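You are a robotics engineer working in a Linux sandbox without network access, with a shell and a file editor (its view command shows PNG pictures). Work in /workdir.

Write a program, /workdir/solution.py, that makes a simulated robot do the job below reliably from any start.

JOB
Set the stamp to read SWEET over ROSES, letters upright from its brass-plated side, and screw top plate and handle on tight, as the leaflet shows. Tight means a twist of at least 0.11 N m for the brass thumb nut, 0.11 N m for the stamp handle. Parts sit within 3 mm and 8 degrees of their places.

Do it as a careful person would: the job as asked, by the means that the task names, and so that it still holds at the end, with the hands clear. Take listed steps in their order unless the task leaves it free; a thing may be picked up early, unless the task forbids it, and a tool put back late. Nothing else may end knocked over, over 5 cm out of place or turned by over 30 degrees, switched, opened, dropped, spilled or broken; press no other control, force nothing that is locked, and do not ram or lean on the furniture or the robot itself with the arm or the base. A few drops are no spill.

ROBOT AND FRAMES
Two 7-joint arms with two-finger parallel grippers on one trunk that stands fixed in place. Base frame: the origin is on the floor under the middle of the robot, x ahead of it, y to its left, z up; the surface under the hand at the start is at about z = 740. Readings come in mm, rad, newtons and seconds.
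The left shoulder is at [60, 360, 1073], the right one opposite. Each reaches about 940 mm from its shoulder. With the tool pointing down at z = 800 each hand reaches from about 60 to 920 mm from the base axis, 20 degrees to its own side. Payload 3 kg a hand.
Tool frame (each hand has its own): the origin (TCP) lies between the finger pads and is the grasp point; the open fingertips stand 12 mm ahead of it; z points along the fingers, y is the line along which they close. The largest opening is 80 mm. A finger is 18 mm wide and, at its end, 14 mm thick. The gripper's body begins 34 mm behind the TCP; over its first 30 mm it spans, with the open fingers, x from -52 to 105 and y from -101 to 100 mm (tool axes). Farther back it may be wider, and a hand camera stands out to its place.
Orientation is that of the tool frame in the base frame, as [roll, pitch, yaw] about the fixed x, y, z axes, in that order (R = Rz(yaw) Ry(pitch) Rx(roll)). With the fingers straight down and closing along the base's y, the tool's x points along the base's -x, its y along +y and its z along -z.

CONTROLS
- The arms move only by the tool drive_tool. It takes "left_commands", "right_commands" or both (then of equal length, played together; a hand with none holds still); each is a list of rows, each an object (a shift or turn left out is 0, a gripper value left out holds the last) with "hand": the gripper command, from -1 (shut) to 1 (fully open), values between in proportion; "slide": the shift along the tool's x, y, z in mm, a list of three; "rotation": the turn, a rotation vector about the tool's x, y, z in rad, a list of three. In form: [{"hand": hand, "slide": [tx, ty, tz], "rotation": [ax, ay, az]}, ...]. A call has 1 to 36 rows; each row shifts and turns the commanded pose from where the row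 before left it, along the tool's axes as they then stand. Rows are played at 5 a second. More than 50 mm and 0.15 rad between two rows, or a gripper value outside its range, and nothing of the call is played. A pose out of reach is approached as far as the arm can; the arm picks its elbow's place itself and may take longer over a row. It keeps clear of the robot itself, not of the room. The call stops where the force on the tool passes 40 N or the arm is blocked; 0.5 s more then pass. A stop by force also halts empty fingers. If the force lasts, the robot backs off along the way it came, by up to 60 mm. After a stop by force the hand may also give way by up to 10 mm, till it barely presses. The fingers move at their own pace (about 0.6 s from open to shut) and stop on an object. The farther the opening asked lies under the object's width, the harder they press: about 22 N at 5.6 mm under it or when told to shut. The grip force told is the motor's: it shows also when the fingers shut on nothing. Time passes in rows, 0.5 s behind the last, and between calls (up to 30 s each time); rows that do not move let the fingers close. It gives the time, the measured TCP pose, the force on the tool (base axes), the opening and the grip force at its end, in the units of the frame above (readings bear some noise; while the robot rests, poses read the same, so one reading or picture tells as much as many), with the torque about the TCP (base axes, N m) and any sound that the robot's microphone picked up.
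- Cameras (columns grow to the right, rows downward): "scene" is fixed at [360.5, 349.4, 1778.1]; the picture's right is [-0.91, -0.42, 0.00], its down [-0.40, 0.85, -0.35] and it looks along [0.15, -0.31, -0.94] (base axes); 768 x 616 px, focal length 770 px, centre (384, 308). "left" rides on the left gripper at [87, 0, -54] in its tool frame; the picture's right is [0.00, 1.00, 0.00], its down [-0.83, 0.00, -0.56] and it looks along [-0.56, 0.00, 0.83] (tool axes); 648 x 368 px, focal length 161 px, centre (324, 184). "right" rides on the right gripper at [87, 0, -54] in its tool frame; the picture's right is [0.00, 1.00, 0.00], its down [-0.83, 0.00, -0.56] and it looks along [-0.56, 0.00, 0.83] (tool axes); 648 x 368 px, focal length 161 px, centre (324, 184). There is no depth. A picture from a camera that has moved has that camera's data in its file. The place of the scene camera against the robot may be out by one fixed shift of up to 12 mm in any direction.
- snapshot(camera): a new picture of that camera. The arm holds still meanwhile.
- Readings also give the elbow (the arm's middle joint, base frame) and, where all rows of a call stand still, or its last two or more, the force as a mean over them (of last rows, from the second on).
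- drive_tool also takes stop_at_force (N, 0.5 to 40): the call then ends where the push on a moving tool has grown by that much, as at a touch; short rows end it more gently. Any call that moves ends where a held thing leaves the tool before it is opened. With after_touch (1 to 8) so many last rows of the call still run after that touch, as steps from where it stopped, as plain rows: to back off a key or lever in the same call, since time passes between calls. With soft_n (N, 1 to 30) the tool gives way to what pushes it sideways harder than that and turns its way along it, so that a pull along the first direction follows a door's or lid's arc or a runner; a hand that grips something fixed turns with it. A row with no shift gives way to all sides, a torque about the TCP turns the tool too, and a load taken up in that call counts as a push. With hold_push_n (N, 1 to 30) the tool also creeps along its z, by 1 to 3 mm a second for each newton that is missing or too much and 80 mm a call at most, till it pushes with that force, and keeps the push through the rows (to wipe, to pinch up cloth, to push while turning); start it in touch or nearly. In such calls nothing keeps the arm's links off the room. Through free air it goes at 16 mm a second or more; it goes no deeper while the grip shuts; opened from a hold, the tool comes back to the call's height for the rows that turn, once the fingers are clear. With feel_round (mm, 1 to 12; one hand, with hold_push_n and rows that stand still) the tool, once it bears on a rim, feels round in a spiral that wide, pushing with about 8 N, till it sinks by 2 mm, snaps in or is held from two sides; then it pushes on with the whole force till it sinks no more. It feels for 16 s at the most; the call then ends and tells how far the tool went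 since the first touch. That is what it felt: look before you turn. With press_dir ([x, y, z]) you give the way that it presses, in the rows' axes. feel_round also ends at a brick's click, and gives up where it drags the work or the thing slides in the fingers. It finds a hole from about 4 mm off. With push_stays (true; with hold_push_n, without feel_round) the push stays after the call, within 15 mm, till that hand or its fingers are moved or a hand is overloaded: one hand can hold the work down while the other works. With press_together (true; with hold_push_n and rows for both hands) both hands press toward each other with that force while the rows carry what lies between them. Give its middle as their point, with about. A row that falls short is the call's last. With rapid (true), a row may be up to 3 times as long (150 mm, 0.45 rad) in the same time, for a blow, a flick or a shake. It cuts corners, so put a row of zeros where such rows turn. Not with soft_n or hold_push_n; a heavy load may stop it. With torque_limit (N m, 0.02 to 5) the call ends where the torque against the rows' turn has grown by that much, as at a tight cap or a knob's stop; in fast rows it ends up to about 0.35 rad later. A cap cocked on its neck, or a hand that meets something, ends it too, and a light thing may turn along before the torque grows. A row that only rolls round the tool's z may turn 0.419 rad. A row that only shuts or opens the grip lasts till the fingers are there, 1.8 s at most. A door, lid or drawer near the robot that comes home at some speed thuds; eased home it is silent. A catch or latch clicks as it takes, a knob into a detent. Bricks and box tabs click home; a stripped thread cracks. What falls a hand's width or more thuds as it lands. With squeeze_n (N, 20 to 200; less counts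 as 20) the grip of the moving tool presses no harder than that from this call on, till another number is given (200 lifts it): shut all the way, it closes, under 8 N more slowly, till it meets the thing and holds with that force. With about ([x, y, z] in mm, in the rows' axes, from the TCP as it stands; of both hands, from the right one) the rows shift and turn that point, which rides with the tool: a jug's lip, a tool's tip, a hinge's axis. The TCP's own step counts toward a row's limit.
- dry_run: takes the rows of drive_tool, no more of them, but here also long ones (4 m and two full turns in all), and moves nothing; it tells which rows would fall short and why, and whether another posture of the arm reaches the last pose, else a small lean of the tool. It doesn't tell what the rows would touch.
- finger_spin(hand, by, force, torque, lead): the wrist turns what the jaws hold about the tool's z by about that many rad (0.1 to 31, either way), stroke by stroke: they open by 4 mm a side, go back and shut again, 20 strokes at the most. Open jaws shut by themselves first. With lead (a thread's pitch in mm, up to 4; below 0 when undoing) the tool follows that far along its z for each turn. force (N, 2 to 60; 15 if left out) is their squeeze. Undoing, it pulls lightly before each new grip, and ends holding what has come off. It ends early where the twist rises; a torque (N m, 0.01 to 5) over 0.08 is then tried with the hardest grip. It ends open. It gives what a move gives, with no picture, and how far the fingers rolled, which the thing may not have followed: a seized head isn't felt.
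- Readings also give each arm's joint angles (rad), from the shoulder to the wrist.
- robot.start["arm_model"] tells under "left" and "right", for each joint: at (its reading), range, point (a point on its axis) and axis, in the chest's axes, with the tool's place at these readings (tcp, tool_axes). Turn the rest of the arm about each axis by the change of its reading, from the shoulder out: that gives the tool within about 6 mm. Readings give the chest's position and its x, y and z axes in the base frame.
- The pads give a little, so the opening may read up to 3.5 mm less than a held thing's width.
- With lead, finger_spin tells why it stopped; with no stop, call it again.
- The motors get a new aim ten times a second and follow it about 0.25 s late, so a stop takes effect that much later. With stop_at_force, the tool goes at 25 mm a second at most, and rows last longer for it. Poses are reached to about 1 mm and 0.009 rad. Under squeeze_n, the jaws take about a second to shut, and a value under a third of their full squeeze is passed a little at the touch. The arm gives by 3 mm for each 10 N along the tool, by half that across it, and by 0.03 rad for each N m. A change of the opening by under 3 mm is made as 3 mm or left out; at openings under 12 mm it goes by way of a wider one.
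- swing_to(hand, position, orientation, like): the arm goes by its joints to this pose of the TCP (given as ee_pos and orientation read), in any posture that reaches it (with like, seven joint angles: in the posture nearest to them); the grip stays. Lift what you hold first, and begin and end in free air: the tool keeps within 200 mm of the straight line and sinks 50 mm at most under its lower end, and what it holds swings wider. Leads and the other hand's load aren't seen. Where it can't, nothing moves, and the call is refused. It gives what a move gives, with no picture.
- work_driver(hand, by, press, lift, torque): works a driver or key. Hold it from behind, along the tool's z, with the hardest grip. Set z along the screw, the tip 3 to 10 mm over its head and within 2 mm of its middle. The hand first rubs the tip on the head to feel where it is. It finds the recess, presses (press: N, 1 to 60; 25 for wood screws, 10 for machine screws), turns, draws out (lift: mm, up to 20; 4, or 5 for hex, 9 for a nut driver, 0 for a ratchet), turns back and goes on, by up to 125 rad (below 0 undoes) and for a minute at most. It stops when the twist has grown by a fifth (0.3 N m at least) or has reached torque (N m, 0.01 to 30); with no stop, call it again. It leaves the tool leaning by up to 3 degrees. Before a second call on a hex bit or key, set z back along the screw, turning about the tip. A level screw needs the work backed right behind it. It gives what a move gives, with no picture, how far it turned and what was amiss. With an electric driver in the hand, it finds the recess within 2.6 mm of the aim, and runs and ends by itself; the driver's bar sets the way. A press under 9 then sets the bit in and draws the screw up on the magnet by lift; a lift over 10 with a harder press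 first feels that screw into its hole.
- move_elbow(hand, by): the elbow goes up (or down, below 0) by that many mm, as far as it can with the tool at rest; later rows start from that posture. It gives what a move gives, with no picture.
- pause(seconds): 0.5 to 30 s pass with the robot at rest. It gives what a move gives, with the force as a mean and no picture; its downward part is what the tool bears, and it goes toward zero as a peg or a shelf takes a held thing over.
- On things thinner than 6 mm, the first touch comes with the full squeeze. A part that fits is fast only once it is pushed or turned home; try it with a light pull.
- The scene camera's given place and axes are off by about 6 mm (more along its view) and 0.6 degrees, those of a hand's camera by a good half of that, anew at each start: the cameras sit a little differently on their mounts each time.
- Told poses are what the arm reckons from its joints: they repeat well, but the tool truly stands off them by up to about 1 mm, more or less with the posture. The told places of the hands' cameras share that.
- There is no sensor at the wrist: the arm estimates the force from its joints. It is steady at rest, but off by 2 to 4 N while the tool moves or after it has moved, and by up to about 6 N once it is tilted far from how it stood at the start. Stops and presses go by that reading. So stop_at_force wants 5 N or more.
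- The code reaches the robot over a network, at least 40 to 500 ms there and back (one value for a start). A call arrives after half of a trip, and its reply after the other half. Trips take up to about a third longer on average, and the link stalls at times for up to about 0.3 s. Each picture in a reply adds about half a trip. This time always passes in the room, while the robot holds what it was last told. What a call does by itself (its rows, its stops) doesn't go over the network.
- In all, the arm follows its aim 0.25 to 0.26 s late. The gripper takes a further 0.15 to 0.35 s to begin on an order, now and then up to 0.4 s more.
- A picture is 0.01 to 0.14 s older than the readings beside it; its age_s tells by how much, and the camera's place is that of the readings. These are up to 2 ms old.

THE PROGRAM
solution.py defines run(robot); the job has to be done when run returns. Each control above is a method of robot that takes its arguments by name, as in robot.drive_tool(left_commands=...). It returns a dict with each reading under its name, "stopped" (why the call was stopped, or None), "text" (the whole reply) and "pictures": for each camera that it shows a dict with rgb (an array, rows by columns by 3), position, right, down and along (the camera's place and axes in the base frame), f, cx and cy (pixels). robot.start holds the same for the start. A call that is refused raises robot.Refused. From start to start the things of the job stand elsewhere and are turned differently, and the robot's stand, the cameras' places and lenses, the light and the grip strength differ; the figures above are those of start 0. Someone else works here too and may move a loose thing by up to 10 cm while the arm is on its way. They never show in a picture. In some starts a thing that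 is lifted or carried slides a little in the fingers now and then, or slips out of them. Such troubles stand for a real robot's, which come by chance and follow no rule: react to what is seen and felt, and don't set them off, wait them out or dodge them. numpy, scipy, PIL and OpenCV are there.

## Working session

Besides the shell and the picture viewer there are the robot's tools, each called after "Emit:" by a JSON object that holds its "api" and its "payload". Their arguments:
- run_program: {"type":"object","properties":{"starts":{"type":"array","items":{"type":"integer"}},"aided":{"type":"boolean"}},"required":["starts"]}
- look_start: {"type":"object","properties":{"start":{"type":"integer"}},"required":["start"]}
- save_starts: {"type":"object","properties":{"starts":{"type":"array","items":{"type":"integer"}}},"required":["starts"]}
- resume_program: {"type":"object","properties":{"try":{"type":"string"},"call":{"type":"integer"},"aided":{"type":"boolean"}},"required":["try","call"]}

Start 0 reads:
clock: 0.0
left_ee_pos: [422.2, 334.1, 1077.1]
left_orientation: [3.142, 0.0, -3.142]
left_contact_force: [0.0, 0.0, 0.0]
left_wrist_torque: [0.0, 0.0, 0.0]
left_width: 80.1
left_gripper_force: 0.0
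left_joint angles: [0.049, -0.583, 0.021, 2.618, 0.014, 1.107, 0.061]
left_elbow: [-45.0, 363.0, 1382.0]
right_ee_pos: [622.1, -156.6, 997.9]
right_orientation: [-3.141, 0.0, 3.141]
right_contact_force: [0.0, 0.0, 0.0]
right_wrist_torque: [0.0, 0.0, 0.0]
right_width: 80.1
right_gripper_force: 0.0
right_joint angles: [0.271, 0.223, 0.08, 1.974, -0.023, 0.946, 0.361]
right_elbow: [203.2, -313.0, 1363.0]
chest position: [-0.1, -0.1, 1072.9]
chest axes: [[1.0, 0.0004, 0.0], [-0.0004, 1.0, 0.0], [0.0, 0.0, 1.0]]
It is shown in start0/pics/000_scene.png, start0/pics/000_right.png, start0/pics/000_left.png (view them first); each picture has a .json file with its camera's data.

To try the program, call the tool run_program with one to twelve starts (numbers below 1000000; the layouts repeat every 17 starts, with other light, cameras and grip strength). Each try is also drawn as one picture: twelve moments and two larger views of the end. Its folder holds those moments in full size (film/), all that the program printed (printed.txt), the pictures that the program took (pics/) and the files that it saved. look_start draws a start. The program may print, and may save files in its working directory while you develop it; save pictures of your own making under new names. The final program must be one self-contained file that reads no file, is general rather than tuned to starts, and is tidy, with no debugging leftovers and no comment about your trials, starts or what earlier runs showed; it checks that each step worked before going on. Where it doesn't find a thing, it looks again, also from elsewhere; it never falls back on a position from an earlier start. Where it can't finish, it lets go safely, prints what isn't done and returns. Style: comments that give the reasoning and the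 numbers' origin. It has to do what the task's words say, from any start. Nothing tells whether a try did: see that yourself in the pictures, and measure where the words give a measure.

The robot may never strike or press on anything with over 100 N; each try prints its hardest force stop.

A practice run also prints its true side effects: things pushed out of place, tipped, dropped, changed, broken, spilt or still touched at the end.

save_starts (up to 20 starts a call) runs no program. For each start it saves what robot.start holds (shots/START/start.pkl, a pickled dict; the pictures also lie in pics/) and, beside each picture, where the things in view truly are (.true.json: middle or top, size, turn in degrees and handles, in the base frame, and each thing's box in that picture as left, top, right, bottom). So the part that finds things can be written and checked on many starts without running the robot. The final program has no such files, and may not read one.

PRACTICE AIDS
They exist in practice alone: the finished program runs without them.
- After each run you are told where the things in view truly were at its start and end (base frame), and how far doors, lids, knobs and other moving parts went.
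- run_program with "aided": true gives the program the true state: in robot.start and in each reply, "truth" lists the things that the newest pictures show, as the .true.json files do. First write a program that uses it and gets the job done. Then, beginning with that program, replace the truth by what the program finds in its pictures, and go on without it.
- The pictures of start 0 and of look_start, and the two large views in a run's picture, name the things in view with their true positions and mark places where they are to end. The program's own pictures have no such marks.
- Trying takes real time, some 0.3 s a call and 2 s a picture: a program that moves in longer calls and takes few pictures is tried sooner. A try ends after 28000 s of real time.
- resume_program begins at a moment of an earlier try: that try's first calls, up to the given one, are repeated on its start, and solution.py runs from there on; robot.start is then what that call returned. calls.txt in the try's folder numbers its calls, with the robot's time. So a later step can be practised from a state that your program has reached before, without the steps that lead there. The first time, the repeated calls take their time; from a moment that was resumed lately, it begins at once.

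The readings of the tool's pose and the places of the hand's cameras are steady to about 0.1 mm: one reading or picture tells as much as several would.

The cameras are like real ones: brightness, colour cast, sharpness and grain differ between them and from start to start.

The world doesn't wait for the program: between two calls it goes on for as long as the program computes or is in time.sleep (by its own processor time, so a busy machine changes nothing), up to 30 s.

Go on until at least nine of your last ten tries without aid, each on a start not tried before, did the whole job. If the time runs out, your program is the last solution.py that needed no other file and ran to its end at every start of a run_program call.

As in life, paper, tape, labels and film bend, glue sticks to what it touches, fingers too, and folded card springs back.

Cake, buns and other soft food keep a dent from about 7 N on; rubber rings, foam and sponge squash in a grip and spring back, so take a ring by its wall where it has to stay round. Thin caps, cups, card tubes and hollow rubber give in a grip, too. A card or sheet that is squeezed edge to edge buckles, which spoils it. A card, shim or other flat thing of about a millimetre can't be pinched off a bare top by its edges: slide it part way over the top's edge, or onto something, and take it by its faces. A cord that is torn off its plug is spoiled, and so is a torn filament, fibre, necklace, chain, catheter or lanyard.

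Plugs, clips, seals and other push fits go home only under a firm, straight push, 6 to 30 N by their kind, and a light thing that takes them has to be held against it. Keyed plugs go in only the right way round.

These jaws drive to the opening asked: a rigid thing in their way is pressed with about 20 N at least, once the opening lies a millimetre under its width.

```bash
cd /workdir; ls -laR . | head -50; cat start0/pics/*.json; nproc; free -g; python3 -c "import cv2, scipy, numpy; print(cv2.__version__, scipy.__version__, numpy.__version__)"
```

```text
.:
total 16
drwxr-xr-x  4 agent agent 4096 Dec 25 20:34 .
drwxr-xr-x 22 root  root  4096 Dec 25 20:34 ..
drwxr-xr-x  2 agent agent 4096 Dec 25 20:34 pics
drwxr-xr-x  3 agent agent 4096 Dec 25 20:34 start0

./pics:
total 8
drwxr-xr-x 2 agent agent 4096 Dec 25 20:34 .
drwxr-xr-x 4 agent agent 4096 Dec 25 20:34 ..

./start0:
total 12
drwxr-xr-x 3 agent agent 4096 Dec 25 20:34 .
drwxr-xr-x 4 agent agent 4096 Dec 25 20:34 ..
drwxr-xr-x 2 agent agent 4096 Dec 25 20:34 pics

./start0/pics:
total 1452
drwxr-xr-x 2 agent agent   4096 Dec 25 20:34 .
drwxr-xr-x 3 agent agent   4096 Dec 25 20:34 ..
-rw-r--r-- 1 agent agent    191 Jan  1  1970 000_left.json
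-rw-r--r-- 1 agent agent 376286 Jan  1  1970 000_left.png
-rw-r--r-- 1 agent agent    191 Jan  1  1970 000_right.json
-rw-r--r-- 1 agent agent 388621 Jan  1  1970 000_right.png
-rw-r--r-- 1 agent agent    197 Jan  1  1970 000_scene.json
-rw-r--r-- 1 agent agent 697384 Jan  1  1970 000_scene.png
{"position": [335.1, 333.5, 1130.1], "right": [-0.0007, 1.0, 0.0002], "down": [0.827, 0.0006, 0.5623], "along": [0.5623, 0.0005, -0.827], "f": 161.4, "cx": 324.0, "cy": 184.0, "age_s": 0.026}{"position": [535.9, -156.8, 1051.3], "right": [-0.0007, 1.0, -0.0005], "down": [0.8271, 0.0007, 0.562], "along": [0.562, -0.0, -0.8271], "f": 161.4, "cx": 324.0, "cy": 184.0, "age_s": 0.028}{"position": [360.5, 349.4, 1778.1], "right": [-0.9053, -0.4249, 0.0], "down": [-0.3987, 0.8495, -0.3455], "along": [0.1468, -0.3128, -0.9384], "f": 769.5, "cx": 384.0, "cy": 308.0, "age_s": 0.101}2
               total        used        free      shared  buff/cache   available
Mem:               3           0           3           0           0           3
Swap:              0           0           0
4.12.0 1.16.1 2.3.5
```

View /workdir/start0/pics/000_scene.png

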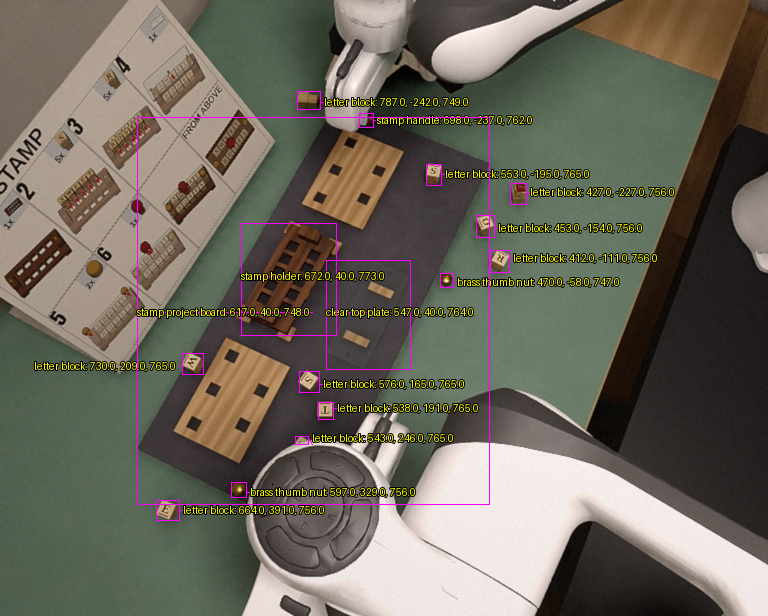

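View /workdir/start0/pics/000_right.png

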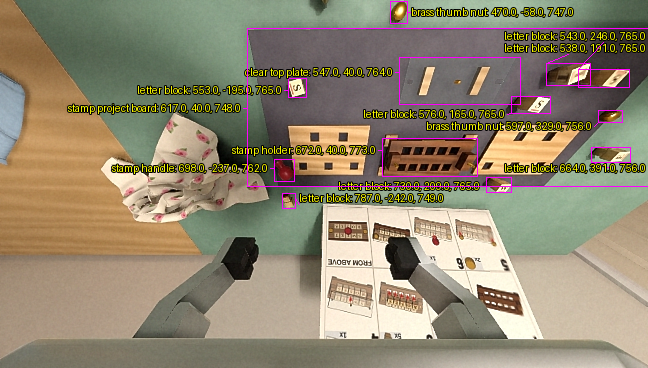

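View /workdir/start0/pics/000_left.png

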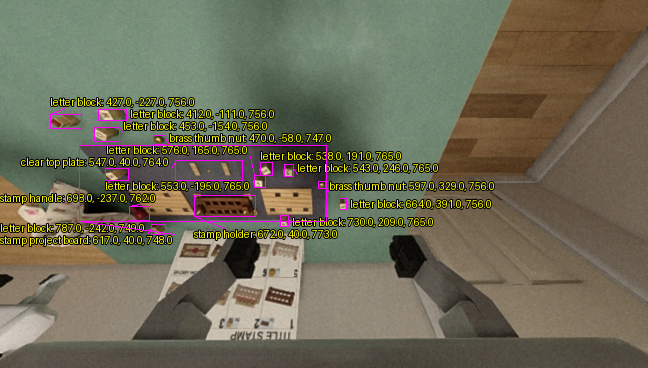

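Emit:
{"api": "save_starts", "payload": {"starts": [0,1,2,3,4,5,6,7,8,9,10,11,12,13,14,15,16]}}

```text
shots/0: start.pkl, pics/000_scene.true.json, pics/000_right.true.json, pics/000_left.true.json
shots/1: start.pkl, pics/000_scene.true.json, pics/000_right.true.json, pics/000_left.true.json
shots/2: start.pkl, pics/000_scene.true.json, pics/000_right.true.json, pics/000_left.true.json
shots/3: start.pkl, pics/000_scene.true.json, pics/000_right.true.json, pics/000_left.true.json
shots/4: start.pkl, pics/000_scene.true.json, pics/000_right.true.json, pics/000_left.true.json
shots/5: start.pkl, pics/000_scene.true.json, pics/000_right.true.json, pics/000_left.true.json
shots/6: start.pkl, pics/000_scene.true.json, pics/000_right.true.json, pics/000_left.true.json
shots/7: start.pkl, pics/000_scene.true.json, pics/000_right.true.json, pics/000_left.true.json
shots/8: start.pkl, pics/000_scene.true.json, pics/000_right.true.json, pics/000_left.true.json
shots/9: start.pkl, pics/000_scene.true.json, pics/000_right.true.json, pics/000_left.true.json
shots/10: start.pkl, pics/000_scene.true.json, pics/000_right.true.json, pics/000_left.true.json
shots/11: start.pkl, pics/000_scene.true.json, pics/000_right.true.json, pics/000_left.true.json
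shots/12: start.pkl, pics/000_scene.true.json, pics/000_right.true.json, pics/000_left.true.json
shots/13: start.pkl, pics/000_scene.true.json, pics/000_right.true.json, pics/000_left.true.json
shots/14: start.pkl, pics/000_scene.true.json, pics/000_right.true.json, pics/000_left.true.json
shots/15: start.pkl, pics/000_scene.true.json, pics/000_right.true.json, pics/000_left.true.json
shots/16: start.pkl, pics/000_scene.true.json, pics/000_right.true.json, pics/000_left.true.json
```

```bash
cd /workdir; ls -la shots/0 shots/0/pics; cat shots/0/pics/000_scene.true.json; python3 -c "
import pickle
s=pickle.load(open('shots/0/start.pkl','rb'))
for k,v in s.items():
    if k=='pictures':
        for c,p in v.items(): print(c,{a:(b if a!='rgb' else b.shape) for a,b in p.items()})
    else: print(k,repr(v))
"
```

```text
shots/0:
total 2800
drwxr-xr-x  3 agent agent    4096 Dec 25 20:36 .
drwxr-xr-x 19 agent agent    4096 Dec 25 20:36 ..
drwxr-xr-x  2 agent agent    4096 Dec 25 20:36 pics
-rw-r--r--  1 agent agent 2854718 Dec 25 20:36 start.pkl

shots/0/pics:
total 1472
drwxr-xr-x 2 agent agent   4096 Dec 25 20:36 .
drwxr-xr-x 3 agent agent   4096 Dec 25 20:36 ..
-rw-r--r-- 1 agent agent    191 Jan  1  1970 000_left.json
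-rw-r--r-- 1 agent agent 377911 Jan  1  1970 000_left.png
-rw-r--r-- 1 agent agent   2780 Jan  1  1970 000_left.true.json
-rw-r--r-- 1 agent agent    191 Jan  1  1970 000_right.json
-rw-r--r-- 1 agent agent 389220 Jan  1  1970 000_right.png
-rw-r--r-- 1 agent agent   2686 Jan  1  1970 000_right.true.json
-rw-r--r-- 1 agent agent    197 Jan  1  1970 000_scene.json
-rw-r--r-- 1 agent agent 697240 Jan  1  1970 000_scene.png
-rw-r--r-- 1 agent agent   2784 Jan  1  1970 000_scene.true.json
{"time_s": 0.0, "things": [{"name": "letter block", "centre": [553.0, -195.0, 765.0], "size": [19.0, 19.0, 32.0], "yaw": 14.0, "tilt": 0, "foot_top_z": [749.0, 781.0], "box": [426, 164, 441, 185]}, {"name": "letter block", "centre": [730.0, 209.0, 765.0], "size": [19.0, 19.0, 32.0], "yaw": 90.0, "tilt": 0, "foot_top_z": [749.0, 781.0], "box": [182, 353, 203, 374]}, {"name": "letter block", "centre": [787.0, -242.0, 749.0], "size": [19.0, 19.0, 32.0], "yaw": 18.0, "tilt": 90, "foot_top_z": [740.0, 759.0], "box": [297, 91, 320, 109]}, {"name": "letter block", "centre": [664.0, 391.0, 756.0], "size": [19.0, 19.0, 32.0], "yaw": -176.0, "tilt": 0, "foot_top_z": [740.0, 772.0], "box": [156, 500, 179, 520]}, {"name": "letter block", "centre": [538.0, 191.0, 765.0], "size": [19.0, 19.0, 32.0], "yaw": 25.0, "tilt": 0, "foot_top_z": [749.0, 781.0], "box": [318, 402, 333, 419]}, {"name": "letter block", "centre": [412.0, -111.0, 756.0], "size": [19.0, 19.0, 32.0], "yaw": -4.0, "tilt": 0, "foot_top_z": [740.0, 772.0], "box": [490, 250, 509, 272]}, {"name": "letter block", "centre": [453.0, -154.0, 756.0], "size": [19.0, 19.0, 32.0], "yaw": 135.0, "tilt": 0, "foot_top_z": [740.0, 772.0], "box": [476, 215, 494, 237]}, {"name": "letter block", "centre": [576.0, 165.0, 765.0], "size": [19.0, 19.0, 32.0], "yaw":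 82.0, "tilt": 0, "foot_top_z": [749.0, 781.0], "box": [299, 371, 319, 392]}, {"name": "letter block", "centre": [427.0, -227.0, 756.0], "size": [19.0, 19.0, 32.0], "yaw": 120.0, "tilt": 180, "foot_top_z": [740.0, 772.0], "box": [510, 183, 526, 204]}, {"name": "letter block", "centre": [543.0, 246.0, 765.0], "size": [19.0, 19.0, 32.0], "yaw": -95.0, "tilt": 0, "foot_top_z": [749.0, 781.0], "box": [295, 436, 308, 444]}, {"name": "clear top plate", "centre": [547.0, 40.0, 764.0], "size": [152.0, 58.0, 14.0], "yaw": -90.0, "tilt": 0, "foot_top_z": [757.0, 771.0], "box": [326, 261, 410, 369]}, {"name": "brass thumb nut", "centre": [470.0, -58.0, 747.0], "size": [18.0, 18.0, 14.0], "yaw": 144.0, "tilt": 0, "foot_top_z": [740.0, 754.0], "box": [440, 273, 453, 287]}, {"name": "brass thumb nut", "centre": [597.0, 329.0, 756.0], "size": [18.0, 18.0, 14.0], "yaw": -45.0, "tilt": 0, "foot_top_z": [749.0, 763.0], "box": [231, 482, 246, 497]}, {"name": "stamp handle", "centre": [698.0, -237.0, 762.0], "size": [28.0, 28.0, 42.0], "yaw": 159.0, "tilt": 79, "foot_top_z": [741.0, 783.0], "box": [359, 113, 373, 127]}, {"name": "stamp holder", "centre": [672.0, 40.0, 773.0], "size": [152.0, 73.0, 47.0], "yaw": -90.0, "tilt": 0, "foot_top_z": [749.0, 796.0], "box": [241, 223, 336, 335]}, {"name": "stamp project board", "centre": [617.0, 40.0, 748.0], "size": [600.0, 260.0, 17.0], "yaw": -90.0, "tilt": 0, "foot_top_z": [740.0, 757.0], "box": [137, 117, 489, 504]}]}stopped None
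text 'clock: 0.0\nleft_ee_pos: [422.2, 334.1, 1077.1]\nleft_orientation: [3.142, 0.0, -3.142]\nleft_contact_force: [0.0, 0.0, 0.0]\nleft_wrist_torque: [0.0, 0.0, 0.0]\nleft_width: 80.1\nleft_gripper_force: 0.0\nleft_joint angles: [0.049, -0.583, 0.021, 2.618, 0.014, 1.107, 0.061]\nleft_elbow: [-45.0, 363.0, 1382.0]\nright_ee_pos: [622.1, -156.6, 997.9]\nright_orientation: [-3.141, 0.0, 3.141]\nright_contact_force: [0.0, 0.0, 0.0]\nright_wrist_torque: [0.0, 0.0, 0.0]\nright_width: 80.1\nright_gripper_force: 0.0\nright_joint angles: [0.271, 0.223, 0.08, 1.974, -0.023, 0.946, 0.361]\nright_elbow: [203.2, -313.0, 1363.0]\nchest position: [-0.1, -0.1, 1072.9]\nchest axes: [[1.0, 0.0004, 0.0], [-0.0004, 1.0, 0.0], [0.0, 0.0, 1.0]]'
clock 0.0
left_ee_pos [422.2, 334.1, 1077.1]
left_orientation [3.142, 0.0, -3.142]
left_contact_force [0.0, 0.0, 0.0]
left_wrist_torque [0.0, 0.0, 0.0]
left_width 80.1
left_gripper_force 0.0
left_joint angles [0.049, -0.583, 0.021, 2.618, 0.014, 1.107, 0.061]
left_elbow [-45.0, 363.0, 1382.0]
right_ee_pos [622.1, -156.6, 997.9]
right_orientation [-3.141, 0.0, 3.141]
right_contact_force [0.0, 0.0, 0.0]
right_wrist_torque [0.0, 0.0, 0.0]
right_width 80.1
right_gripper_force 0.0
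right_joint angles [0.271, 0.223, 0.08, 1.974, -0.023, 0.946, 0.361]
right_elbow [203.2, -313.0, 1363.0]
chest position [-0.1, -0.1, 1072.9]
chest axes [[1.0, 0.0004, 0.0], [-0.0004, 1.0, 0.0], [0.0, 0.0, 1.0]]
scene {'position': array([ 360.5,  349.4, 1778.1]), 'right': array([-0.9053, -0.4249,  0.    ]), 'down': array([-0.3987,  0.8495, -0.3455]), 'along': array([ 0.1468, -0.3128, -0.9384]), 'f': 769.5, 'cx': 384.0, 'cy': 308.0, 'age_s': 0.101, 'rgb': (616, 768, 3)}
right {'position': array([ 535.9, -156.8, 1051.3]), 'right': array([-7.e-04,  1.e+00, -5.e-04]), 'down': array([8.271e-01, 7.000e-04, 5.620e-01]), 'along': array([ 0.562 , -0.    , -0.8271]), 'f': 161.4, 'cx': 324.0, 'cy': 184.0, 'age_s': 0.028, 'rgb': (368, 648, 3)}
left {'position': array([ 335.1,  333.5, 1130.1]), 'right': array([-7.e-04,  1.e+00,  2.e-04]), 'down': array([8.270e-01, 6.000e-04, 5.623e-01]), 'along': array([ 5.623e-01,  5.000e-04, -8.270e-01]), 'f': 161.4, 'cx': 324.0, 'cy': 184.0, 'age_s': 0.026, 'rgb': (368, 648, 3)}
arm_model {'left': {'at': [0.04869, -0.58346, 0.02112, 2.61852, 0.01309, 1.10584, 0.06074], 'range': [[-2.86234, 2.86234], [-1.72788, 1.72788], [-2.86234, 2.86234], [0.10472, 3.03687], [-2.86234, 2.86234], [-0.57596, 3.12414], [-3.64774, 2.07694]], 'point': [[60.0, 360.0, 0.0], [60.0, 360.0, 0.0], [-113.9, 368.5, 263.7], [-45.2, 363.4, 309.2], [334.3, 339.3, 210.9], [334.3, 339.3, 210.9], [422.2, 334.0, 104.0]], 'axis': [[0.0, 0.0, -1.0], [0.0487, 0.9988, 0.0], [0.5502, -0.0268, -0.8346], [0.0663, 0.9977, 0.0116], [-0.8924, 0.0541, 0.4479], [0.0604, 0.9982, -0.0001], [-0.0004, 0.0001, 1.0]], 'slides': [False, False, False, False, False, False, False], 'tcp': [422.2, 334.0, 4.0], 'tool_axes': [[-1.0, -0.0002, -0.0004], [-0.0002, 1.0, -0.0001], [0.0004, -0.0001, -1.0]]}, 'right':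 {'at': [0.27088, 0.22305, 0.07976, 1.97414, -0.02234, 0.94544, 0.36163], 'range': [[-2.86234, 2.86234], [-1.72788, 1.72788], [-2.86234, 2.86234], [0.10472, 3.03687], [-2.86234, 2.86234], [-0.57596, 3.12414], [-3.64774, 2.07694]], 'point': [[60.0, -360.0, 0.0], [60.0, -360.0, 0.0], [127.4, -341.3, 308.2], [202.9, -313.5, 290.0], [539.9, -188.0, 132.0], [539.9, -188.0, 132.0], [622.2, -156.9, 25.0]], 'axis': [[0.0, 0.0, 1.0], [-0.2675, 0.9636, 0.0], [0.2132, 0.0592, 0.9752], [-0.3416, 0.9397, 0.0176], [0.7582, 0.2867, -0.5856], [-0.354, 0.9353, -0.0005], [0.0, -0.0005, -1.0]], 'slides': [False, False, False, False, False, False, False], 'tcp': [622.2, -157.0, -75.0], 'tool_axes': [[-1.0, -0.0002, 0.0], [-0.0002, 1.0, -0.0005], [0.0, -0.0005, -1.0]]}}
```

View /workdir/shots/0/pics/000_scene.png

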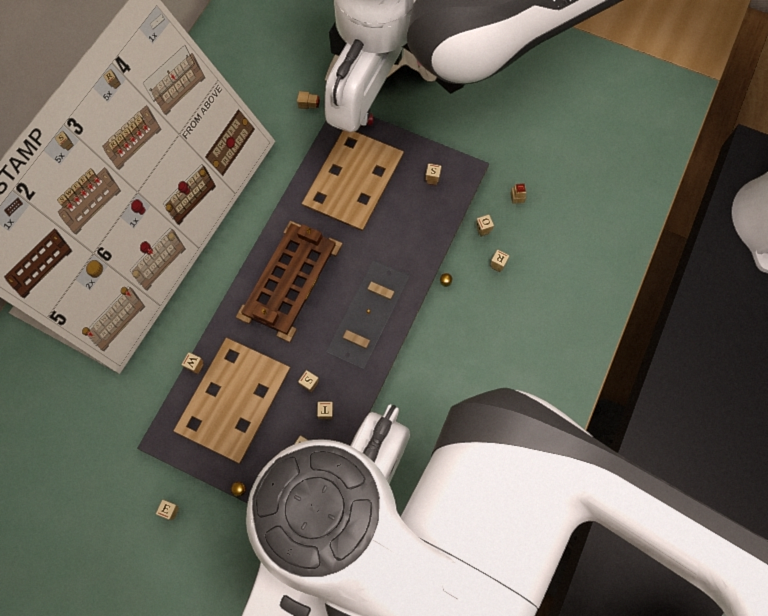

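```bash
cd /workdir; mkdir -p viz; python3 -c "
import cv2, numpy as np, json
for k in range(3):
    ims=[]
    for s in range(6*k,6*k+6):
        if s>16: ims.append(np.zeros((616,768,3),np.uint8)); continue
        im=cv2.imread(f'shots/{s}/pics/000_scene.png')
        im=cv2.resize(im,(768,616))
        cv2.putText(im,str(s),(10,30),0,1,(0,255,255),2)
        ims.append(im)
    cv2.imwrite(f'viz/m{k}.png',np.vstack([np.hstack(ims[:3]),np.hstack(ims[3:])]))
for s in range(17):
    th={}
    for c in ['scene','left','right']:
        for t in json.load(open(f'shots/{s}/pics/000_{c}.true.json'))['things']:
            th[(t['name'],tuple(t['centre']))]=t
    print('start',s)
    for k,t in sorted(th.items()):
        print('   ',t['name'][:12],[int(v) for v in t['centre']],int(t['yaw']),t['tilt'], end=';')
    print()
"
```

```text
start 0
    brass thumb  [470, -58, 747] 144 0;    brass thumb  [597, 329, 756] -45 0;    clear top pl [547, 40, 764] -90 0;    letter block [412, -111, 756] -4 0;    letter block [427, -227, 756] 120 180;    letter block [453, -154, 756] 135 0;    letter block [538, 191, 765] 25 0;    letter block [543, 246, 765] -95 0;    letter block [553, -195, 765] 14 0;    letter block [576, 165, 765] 82 0;    letter block [664, 391, 756] -176 0;    letter block [730, 209, 765] 90 0;    letter block [787, -242, 749] 18 90;    stamp handle [698, -237, 762] 159 79;    stamp holder [672, 40, 773] -90 0;    stamp projec [617, 40, 748] -90 0;
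start 1
    brass thumb  [439, 200, 747] -4 0;    brass thumb  [690, 462, 747] 30 0;    clear top pl [547, 90, 764] -90 0;    letter block [494, 282, 765] 78 0;    letter block [521, -17, 765] 174 0;    letter block [583, 215, 765] -16 0;    letter block [589, -111, 765] 165 0;    letter block [639, 450, 756] -105 0;    letter block [641, -181, 765] -159 0;    letter block [687, -13, 765] -170 0;    letter block [745, -9, 765] 14 0;    letter block [810, 350, 756] 180 0;    letter block [822, 387, 756] -21 0;    stamp handle [584, -173, 763] -166 90;    stamp holder [672, 90, 773] -90 0;    stamp projec [617, 90, 748] -90 0;
start 2
    brass thumb  [559, 230, 756] -21 0;    brass thumb  [746, 298, 747] 57 0;    clear top pl [613, -116, 763] 83 5;    letter block [456, -238, 756] 96 0;    letter block [518, -210, 756] -21 0;    letter block [561, 150, 765] 3 0;    letter block [595, -290, 765] 167 0;    letter block [599, 75, 765] 92 0;    letter block [613, 116, 765] -180 0;    letter block [648, -268, 765] -178 0;    letter block [767, -380, 749] -36 90;    letter block [778, -172, 765] 73 0;    letter block [790, 100, 765] -16 0;    stamp handle [476, -134, 753] -9 79;    stamp holder [722, -60, 773] -90 0;    stamp projec [667, -60, 748] -90 0;
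start 3
    brass thumb  [527, 320, 756] 119 0;    brass thumb  [745, 155, 756] -129 0;    clear top pl [547, 40, 764] -90 0;    letter block [409, -56, 756] -105 0;    letter block [496, 220, 765] 149 0;    letter block [520, -76, 765] -54 0;    letter block [551, 265, 765] 69 0;    letter block [570, -190, 765] -94 0;    letter block [659, -231, 765] 46 0;    letter block [702, 308, 765] -87 0;    letter block [705, -240, 765] 117 0;    letter block [772, 365, 749] 55 90;    letter block [870, -162, 756] 180 0;    stamp handle [493, -168, 763] 54 90;    stamp holder [672, 40, 773] -90 0;    stamp projec [617, 40, 748] -90 0;
start 4
    brass thumb  [734, 85, 756] 24 0;    brass thumb  [771, 295, 747] 13 0;    clear top pl [547, -60, 764] -90 0;    letter block [396, -240, 756] -62 0;    letter block [494, 120, 765] -96 0;    letter block [499, -169, 765] -77 0;    letter block [516, -241, 765] 89 0;    letter block [538, 204, 765] 108 0;    letter block [577, 149, 765] -42 0;    letter block [584, 50, 765] 0 0;    letter block [684, -346, 765] 79 0;    letter block [720, -170, 765] -143 0;    letter block [834, 207, 756] -112 0;    stamp handle [736, -338, 763] -78 90;    stamp holder [672, -60, 773] -90 0;    stamp projec [617, -60, 748] -90 0;
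start 5
    brass thumb  [518, 164, 756] -22 0;    brass thumb  [780, 236, 747] -31 0;    clear top pl [547, -10, 764] -90 0;    letter block [418, -122, 756] -66 0;    letter block [469, -246, 749] 30 90;    letter block [540, -276, 765] -53 0;    letter block [579, 202, 765] -144 0;    letter block [623, 94, 765] 129 0;    letter block [711, 334, 756] 22 0;    letter block [721, -165, 765] 84 0;    letter block [730, 137, 765] -137 0;    letter block [845, -283, 756] 148 0;    letter block [877, 241, 756] 53 0;    stamp handle [541, -227, 763] 14 90;    stamp holder [672, -10, 773] -90 0;    stamp projec [617, -10, 748] -90 0;
start 6
    brass thumb  [621, 421, 756] 126 0;    brass thumb  [684, 316, 756] 149 0;    clear top pl [647, 140, 764] -90 0;    letter block [544, 38, 756] -28 0;    letter block [545, 301, 749] -170 90;    letter block [591, -89, 765] 97 0;    letter block [662, 243, 765] 63 0;    letter block [682, 375, 765] -45 0;    letter block [723, 411, 765] -119 0;    letter block [730, 503, 756] -87 0;    letter block [836, -11, 765] 4 0;    letter block [839, 56, 765] 5 0;    letter block [840, -130, 765] -151 0;    stamp handle [665, 24, 763] 93 90;    stamp holder [772, 140, 773] -90 0;    stamp projec [717, 140, 748] -90 0;
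start 7
    brass thumb  [579, 214, 756] -122 0;    brass thumb  [687, 319, 747] 84 0;    clear top pl [597, -10, 764] -90 0;    letter block [486, -125, 756] -26 0;    letter block [544, 49, 765] -173 0;    letter block [562, -148, 765] 131 0;    letter block [598, 272, 765] 81 0;    letter block [640, 225, 765] 68 0;    letter block [707, -305, 765] -17 0;    letter block [778, -208, 765] -115 0;    letter block [785, -294, 765] 148 0;    letter block [789, -106, 765] -31 0;    letter block [790, 283, 765] -169 0;    stamp handle [504, -231, 753] -125 79;    stamp holder [722, -10, 773] -90 0;    stamp projec [667, -10, 748] -90 0;
start 8
    brass thumb  [539, -128, 756] 57 0;    brass thumb  [787, 165, 756] 114 0;    clear top pl [597, -10, 764] -90 0;    letter block [548, -262, 765] -40 0;    letter block [556, 258, 765] -168 0;    letter block [585, 107, 765] 149 0;    letter block [593, 241, 765] 124 0;    letter block [602, 204, 765] 171 0;    letter block [647, 353, 756] -162 0;    letter block [698, -296, 765] 107 0;    letter block [779, -125, 765] -108 0;    letter block [783, -300, 765] 150 0;    letter block [817, -198, 756] 28 0;    stamp handle [496, 117, 753] -171 79;    stamp holder [722, -10, 773] -90 0;    stamp projec [667, -10, 748] -90 0;
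start 9
    brass thumb  [635, 270, 756] -174 0;    brass thumb  [787, 102, 756] 47 0;    clear top pl [622, 20, 762] 89 13;    letter block [502, -230, 756] 25 0;    letter block [609, 335, 749] 150 90;    letter block [632, 187, 765] 75 0;    letter block [640, -128, 765] -116 0;    letter block [694, 259, 765] -172 0;    letter block [744, -116, 765] 0 0;    letter block [776, -301, 765] -32 0;    letter block [778, 264, 765] -24 0;    letter block [783, -86, 765] 99 0;    letter block [908, -245, 756] 20 0;    stamp handle [579, -239, 763] -159 90;    stamp holder [722, -10, 773] -90 0;    stamp projec [667, -10, 748] -90 0;
start 10
    brass thumb  [450, -135, 747] 99 0;    brass thumb  [609, 225, 756] -107 0;    clear top pl [547, -60, 764] -90 0;Traceback (most recent call last):
  File "<string>", line 19, in <module>
    print('   ',t['name'][:12],[int(v) for v in t['centre']],int(t['yaw']),t['tilt'], end=';')
                                                                 ~^^^^^^^
KeyError: 'yaw'
```

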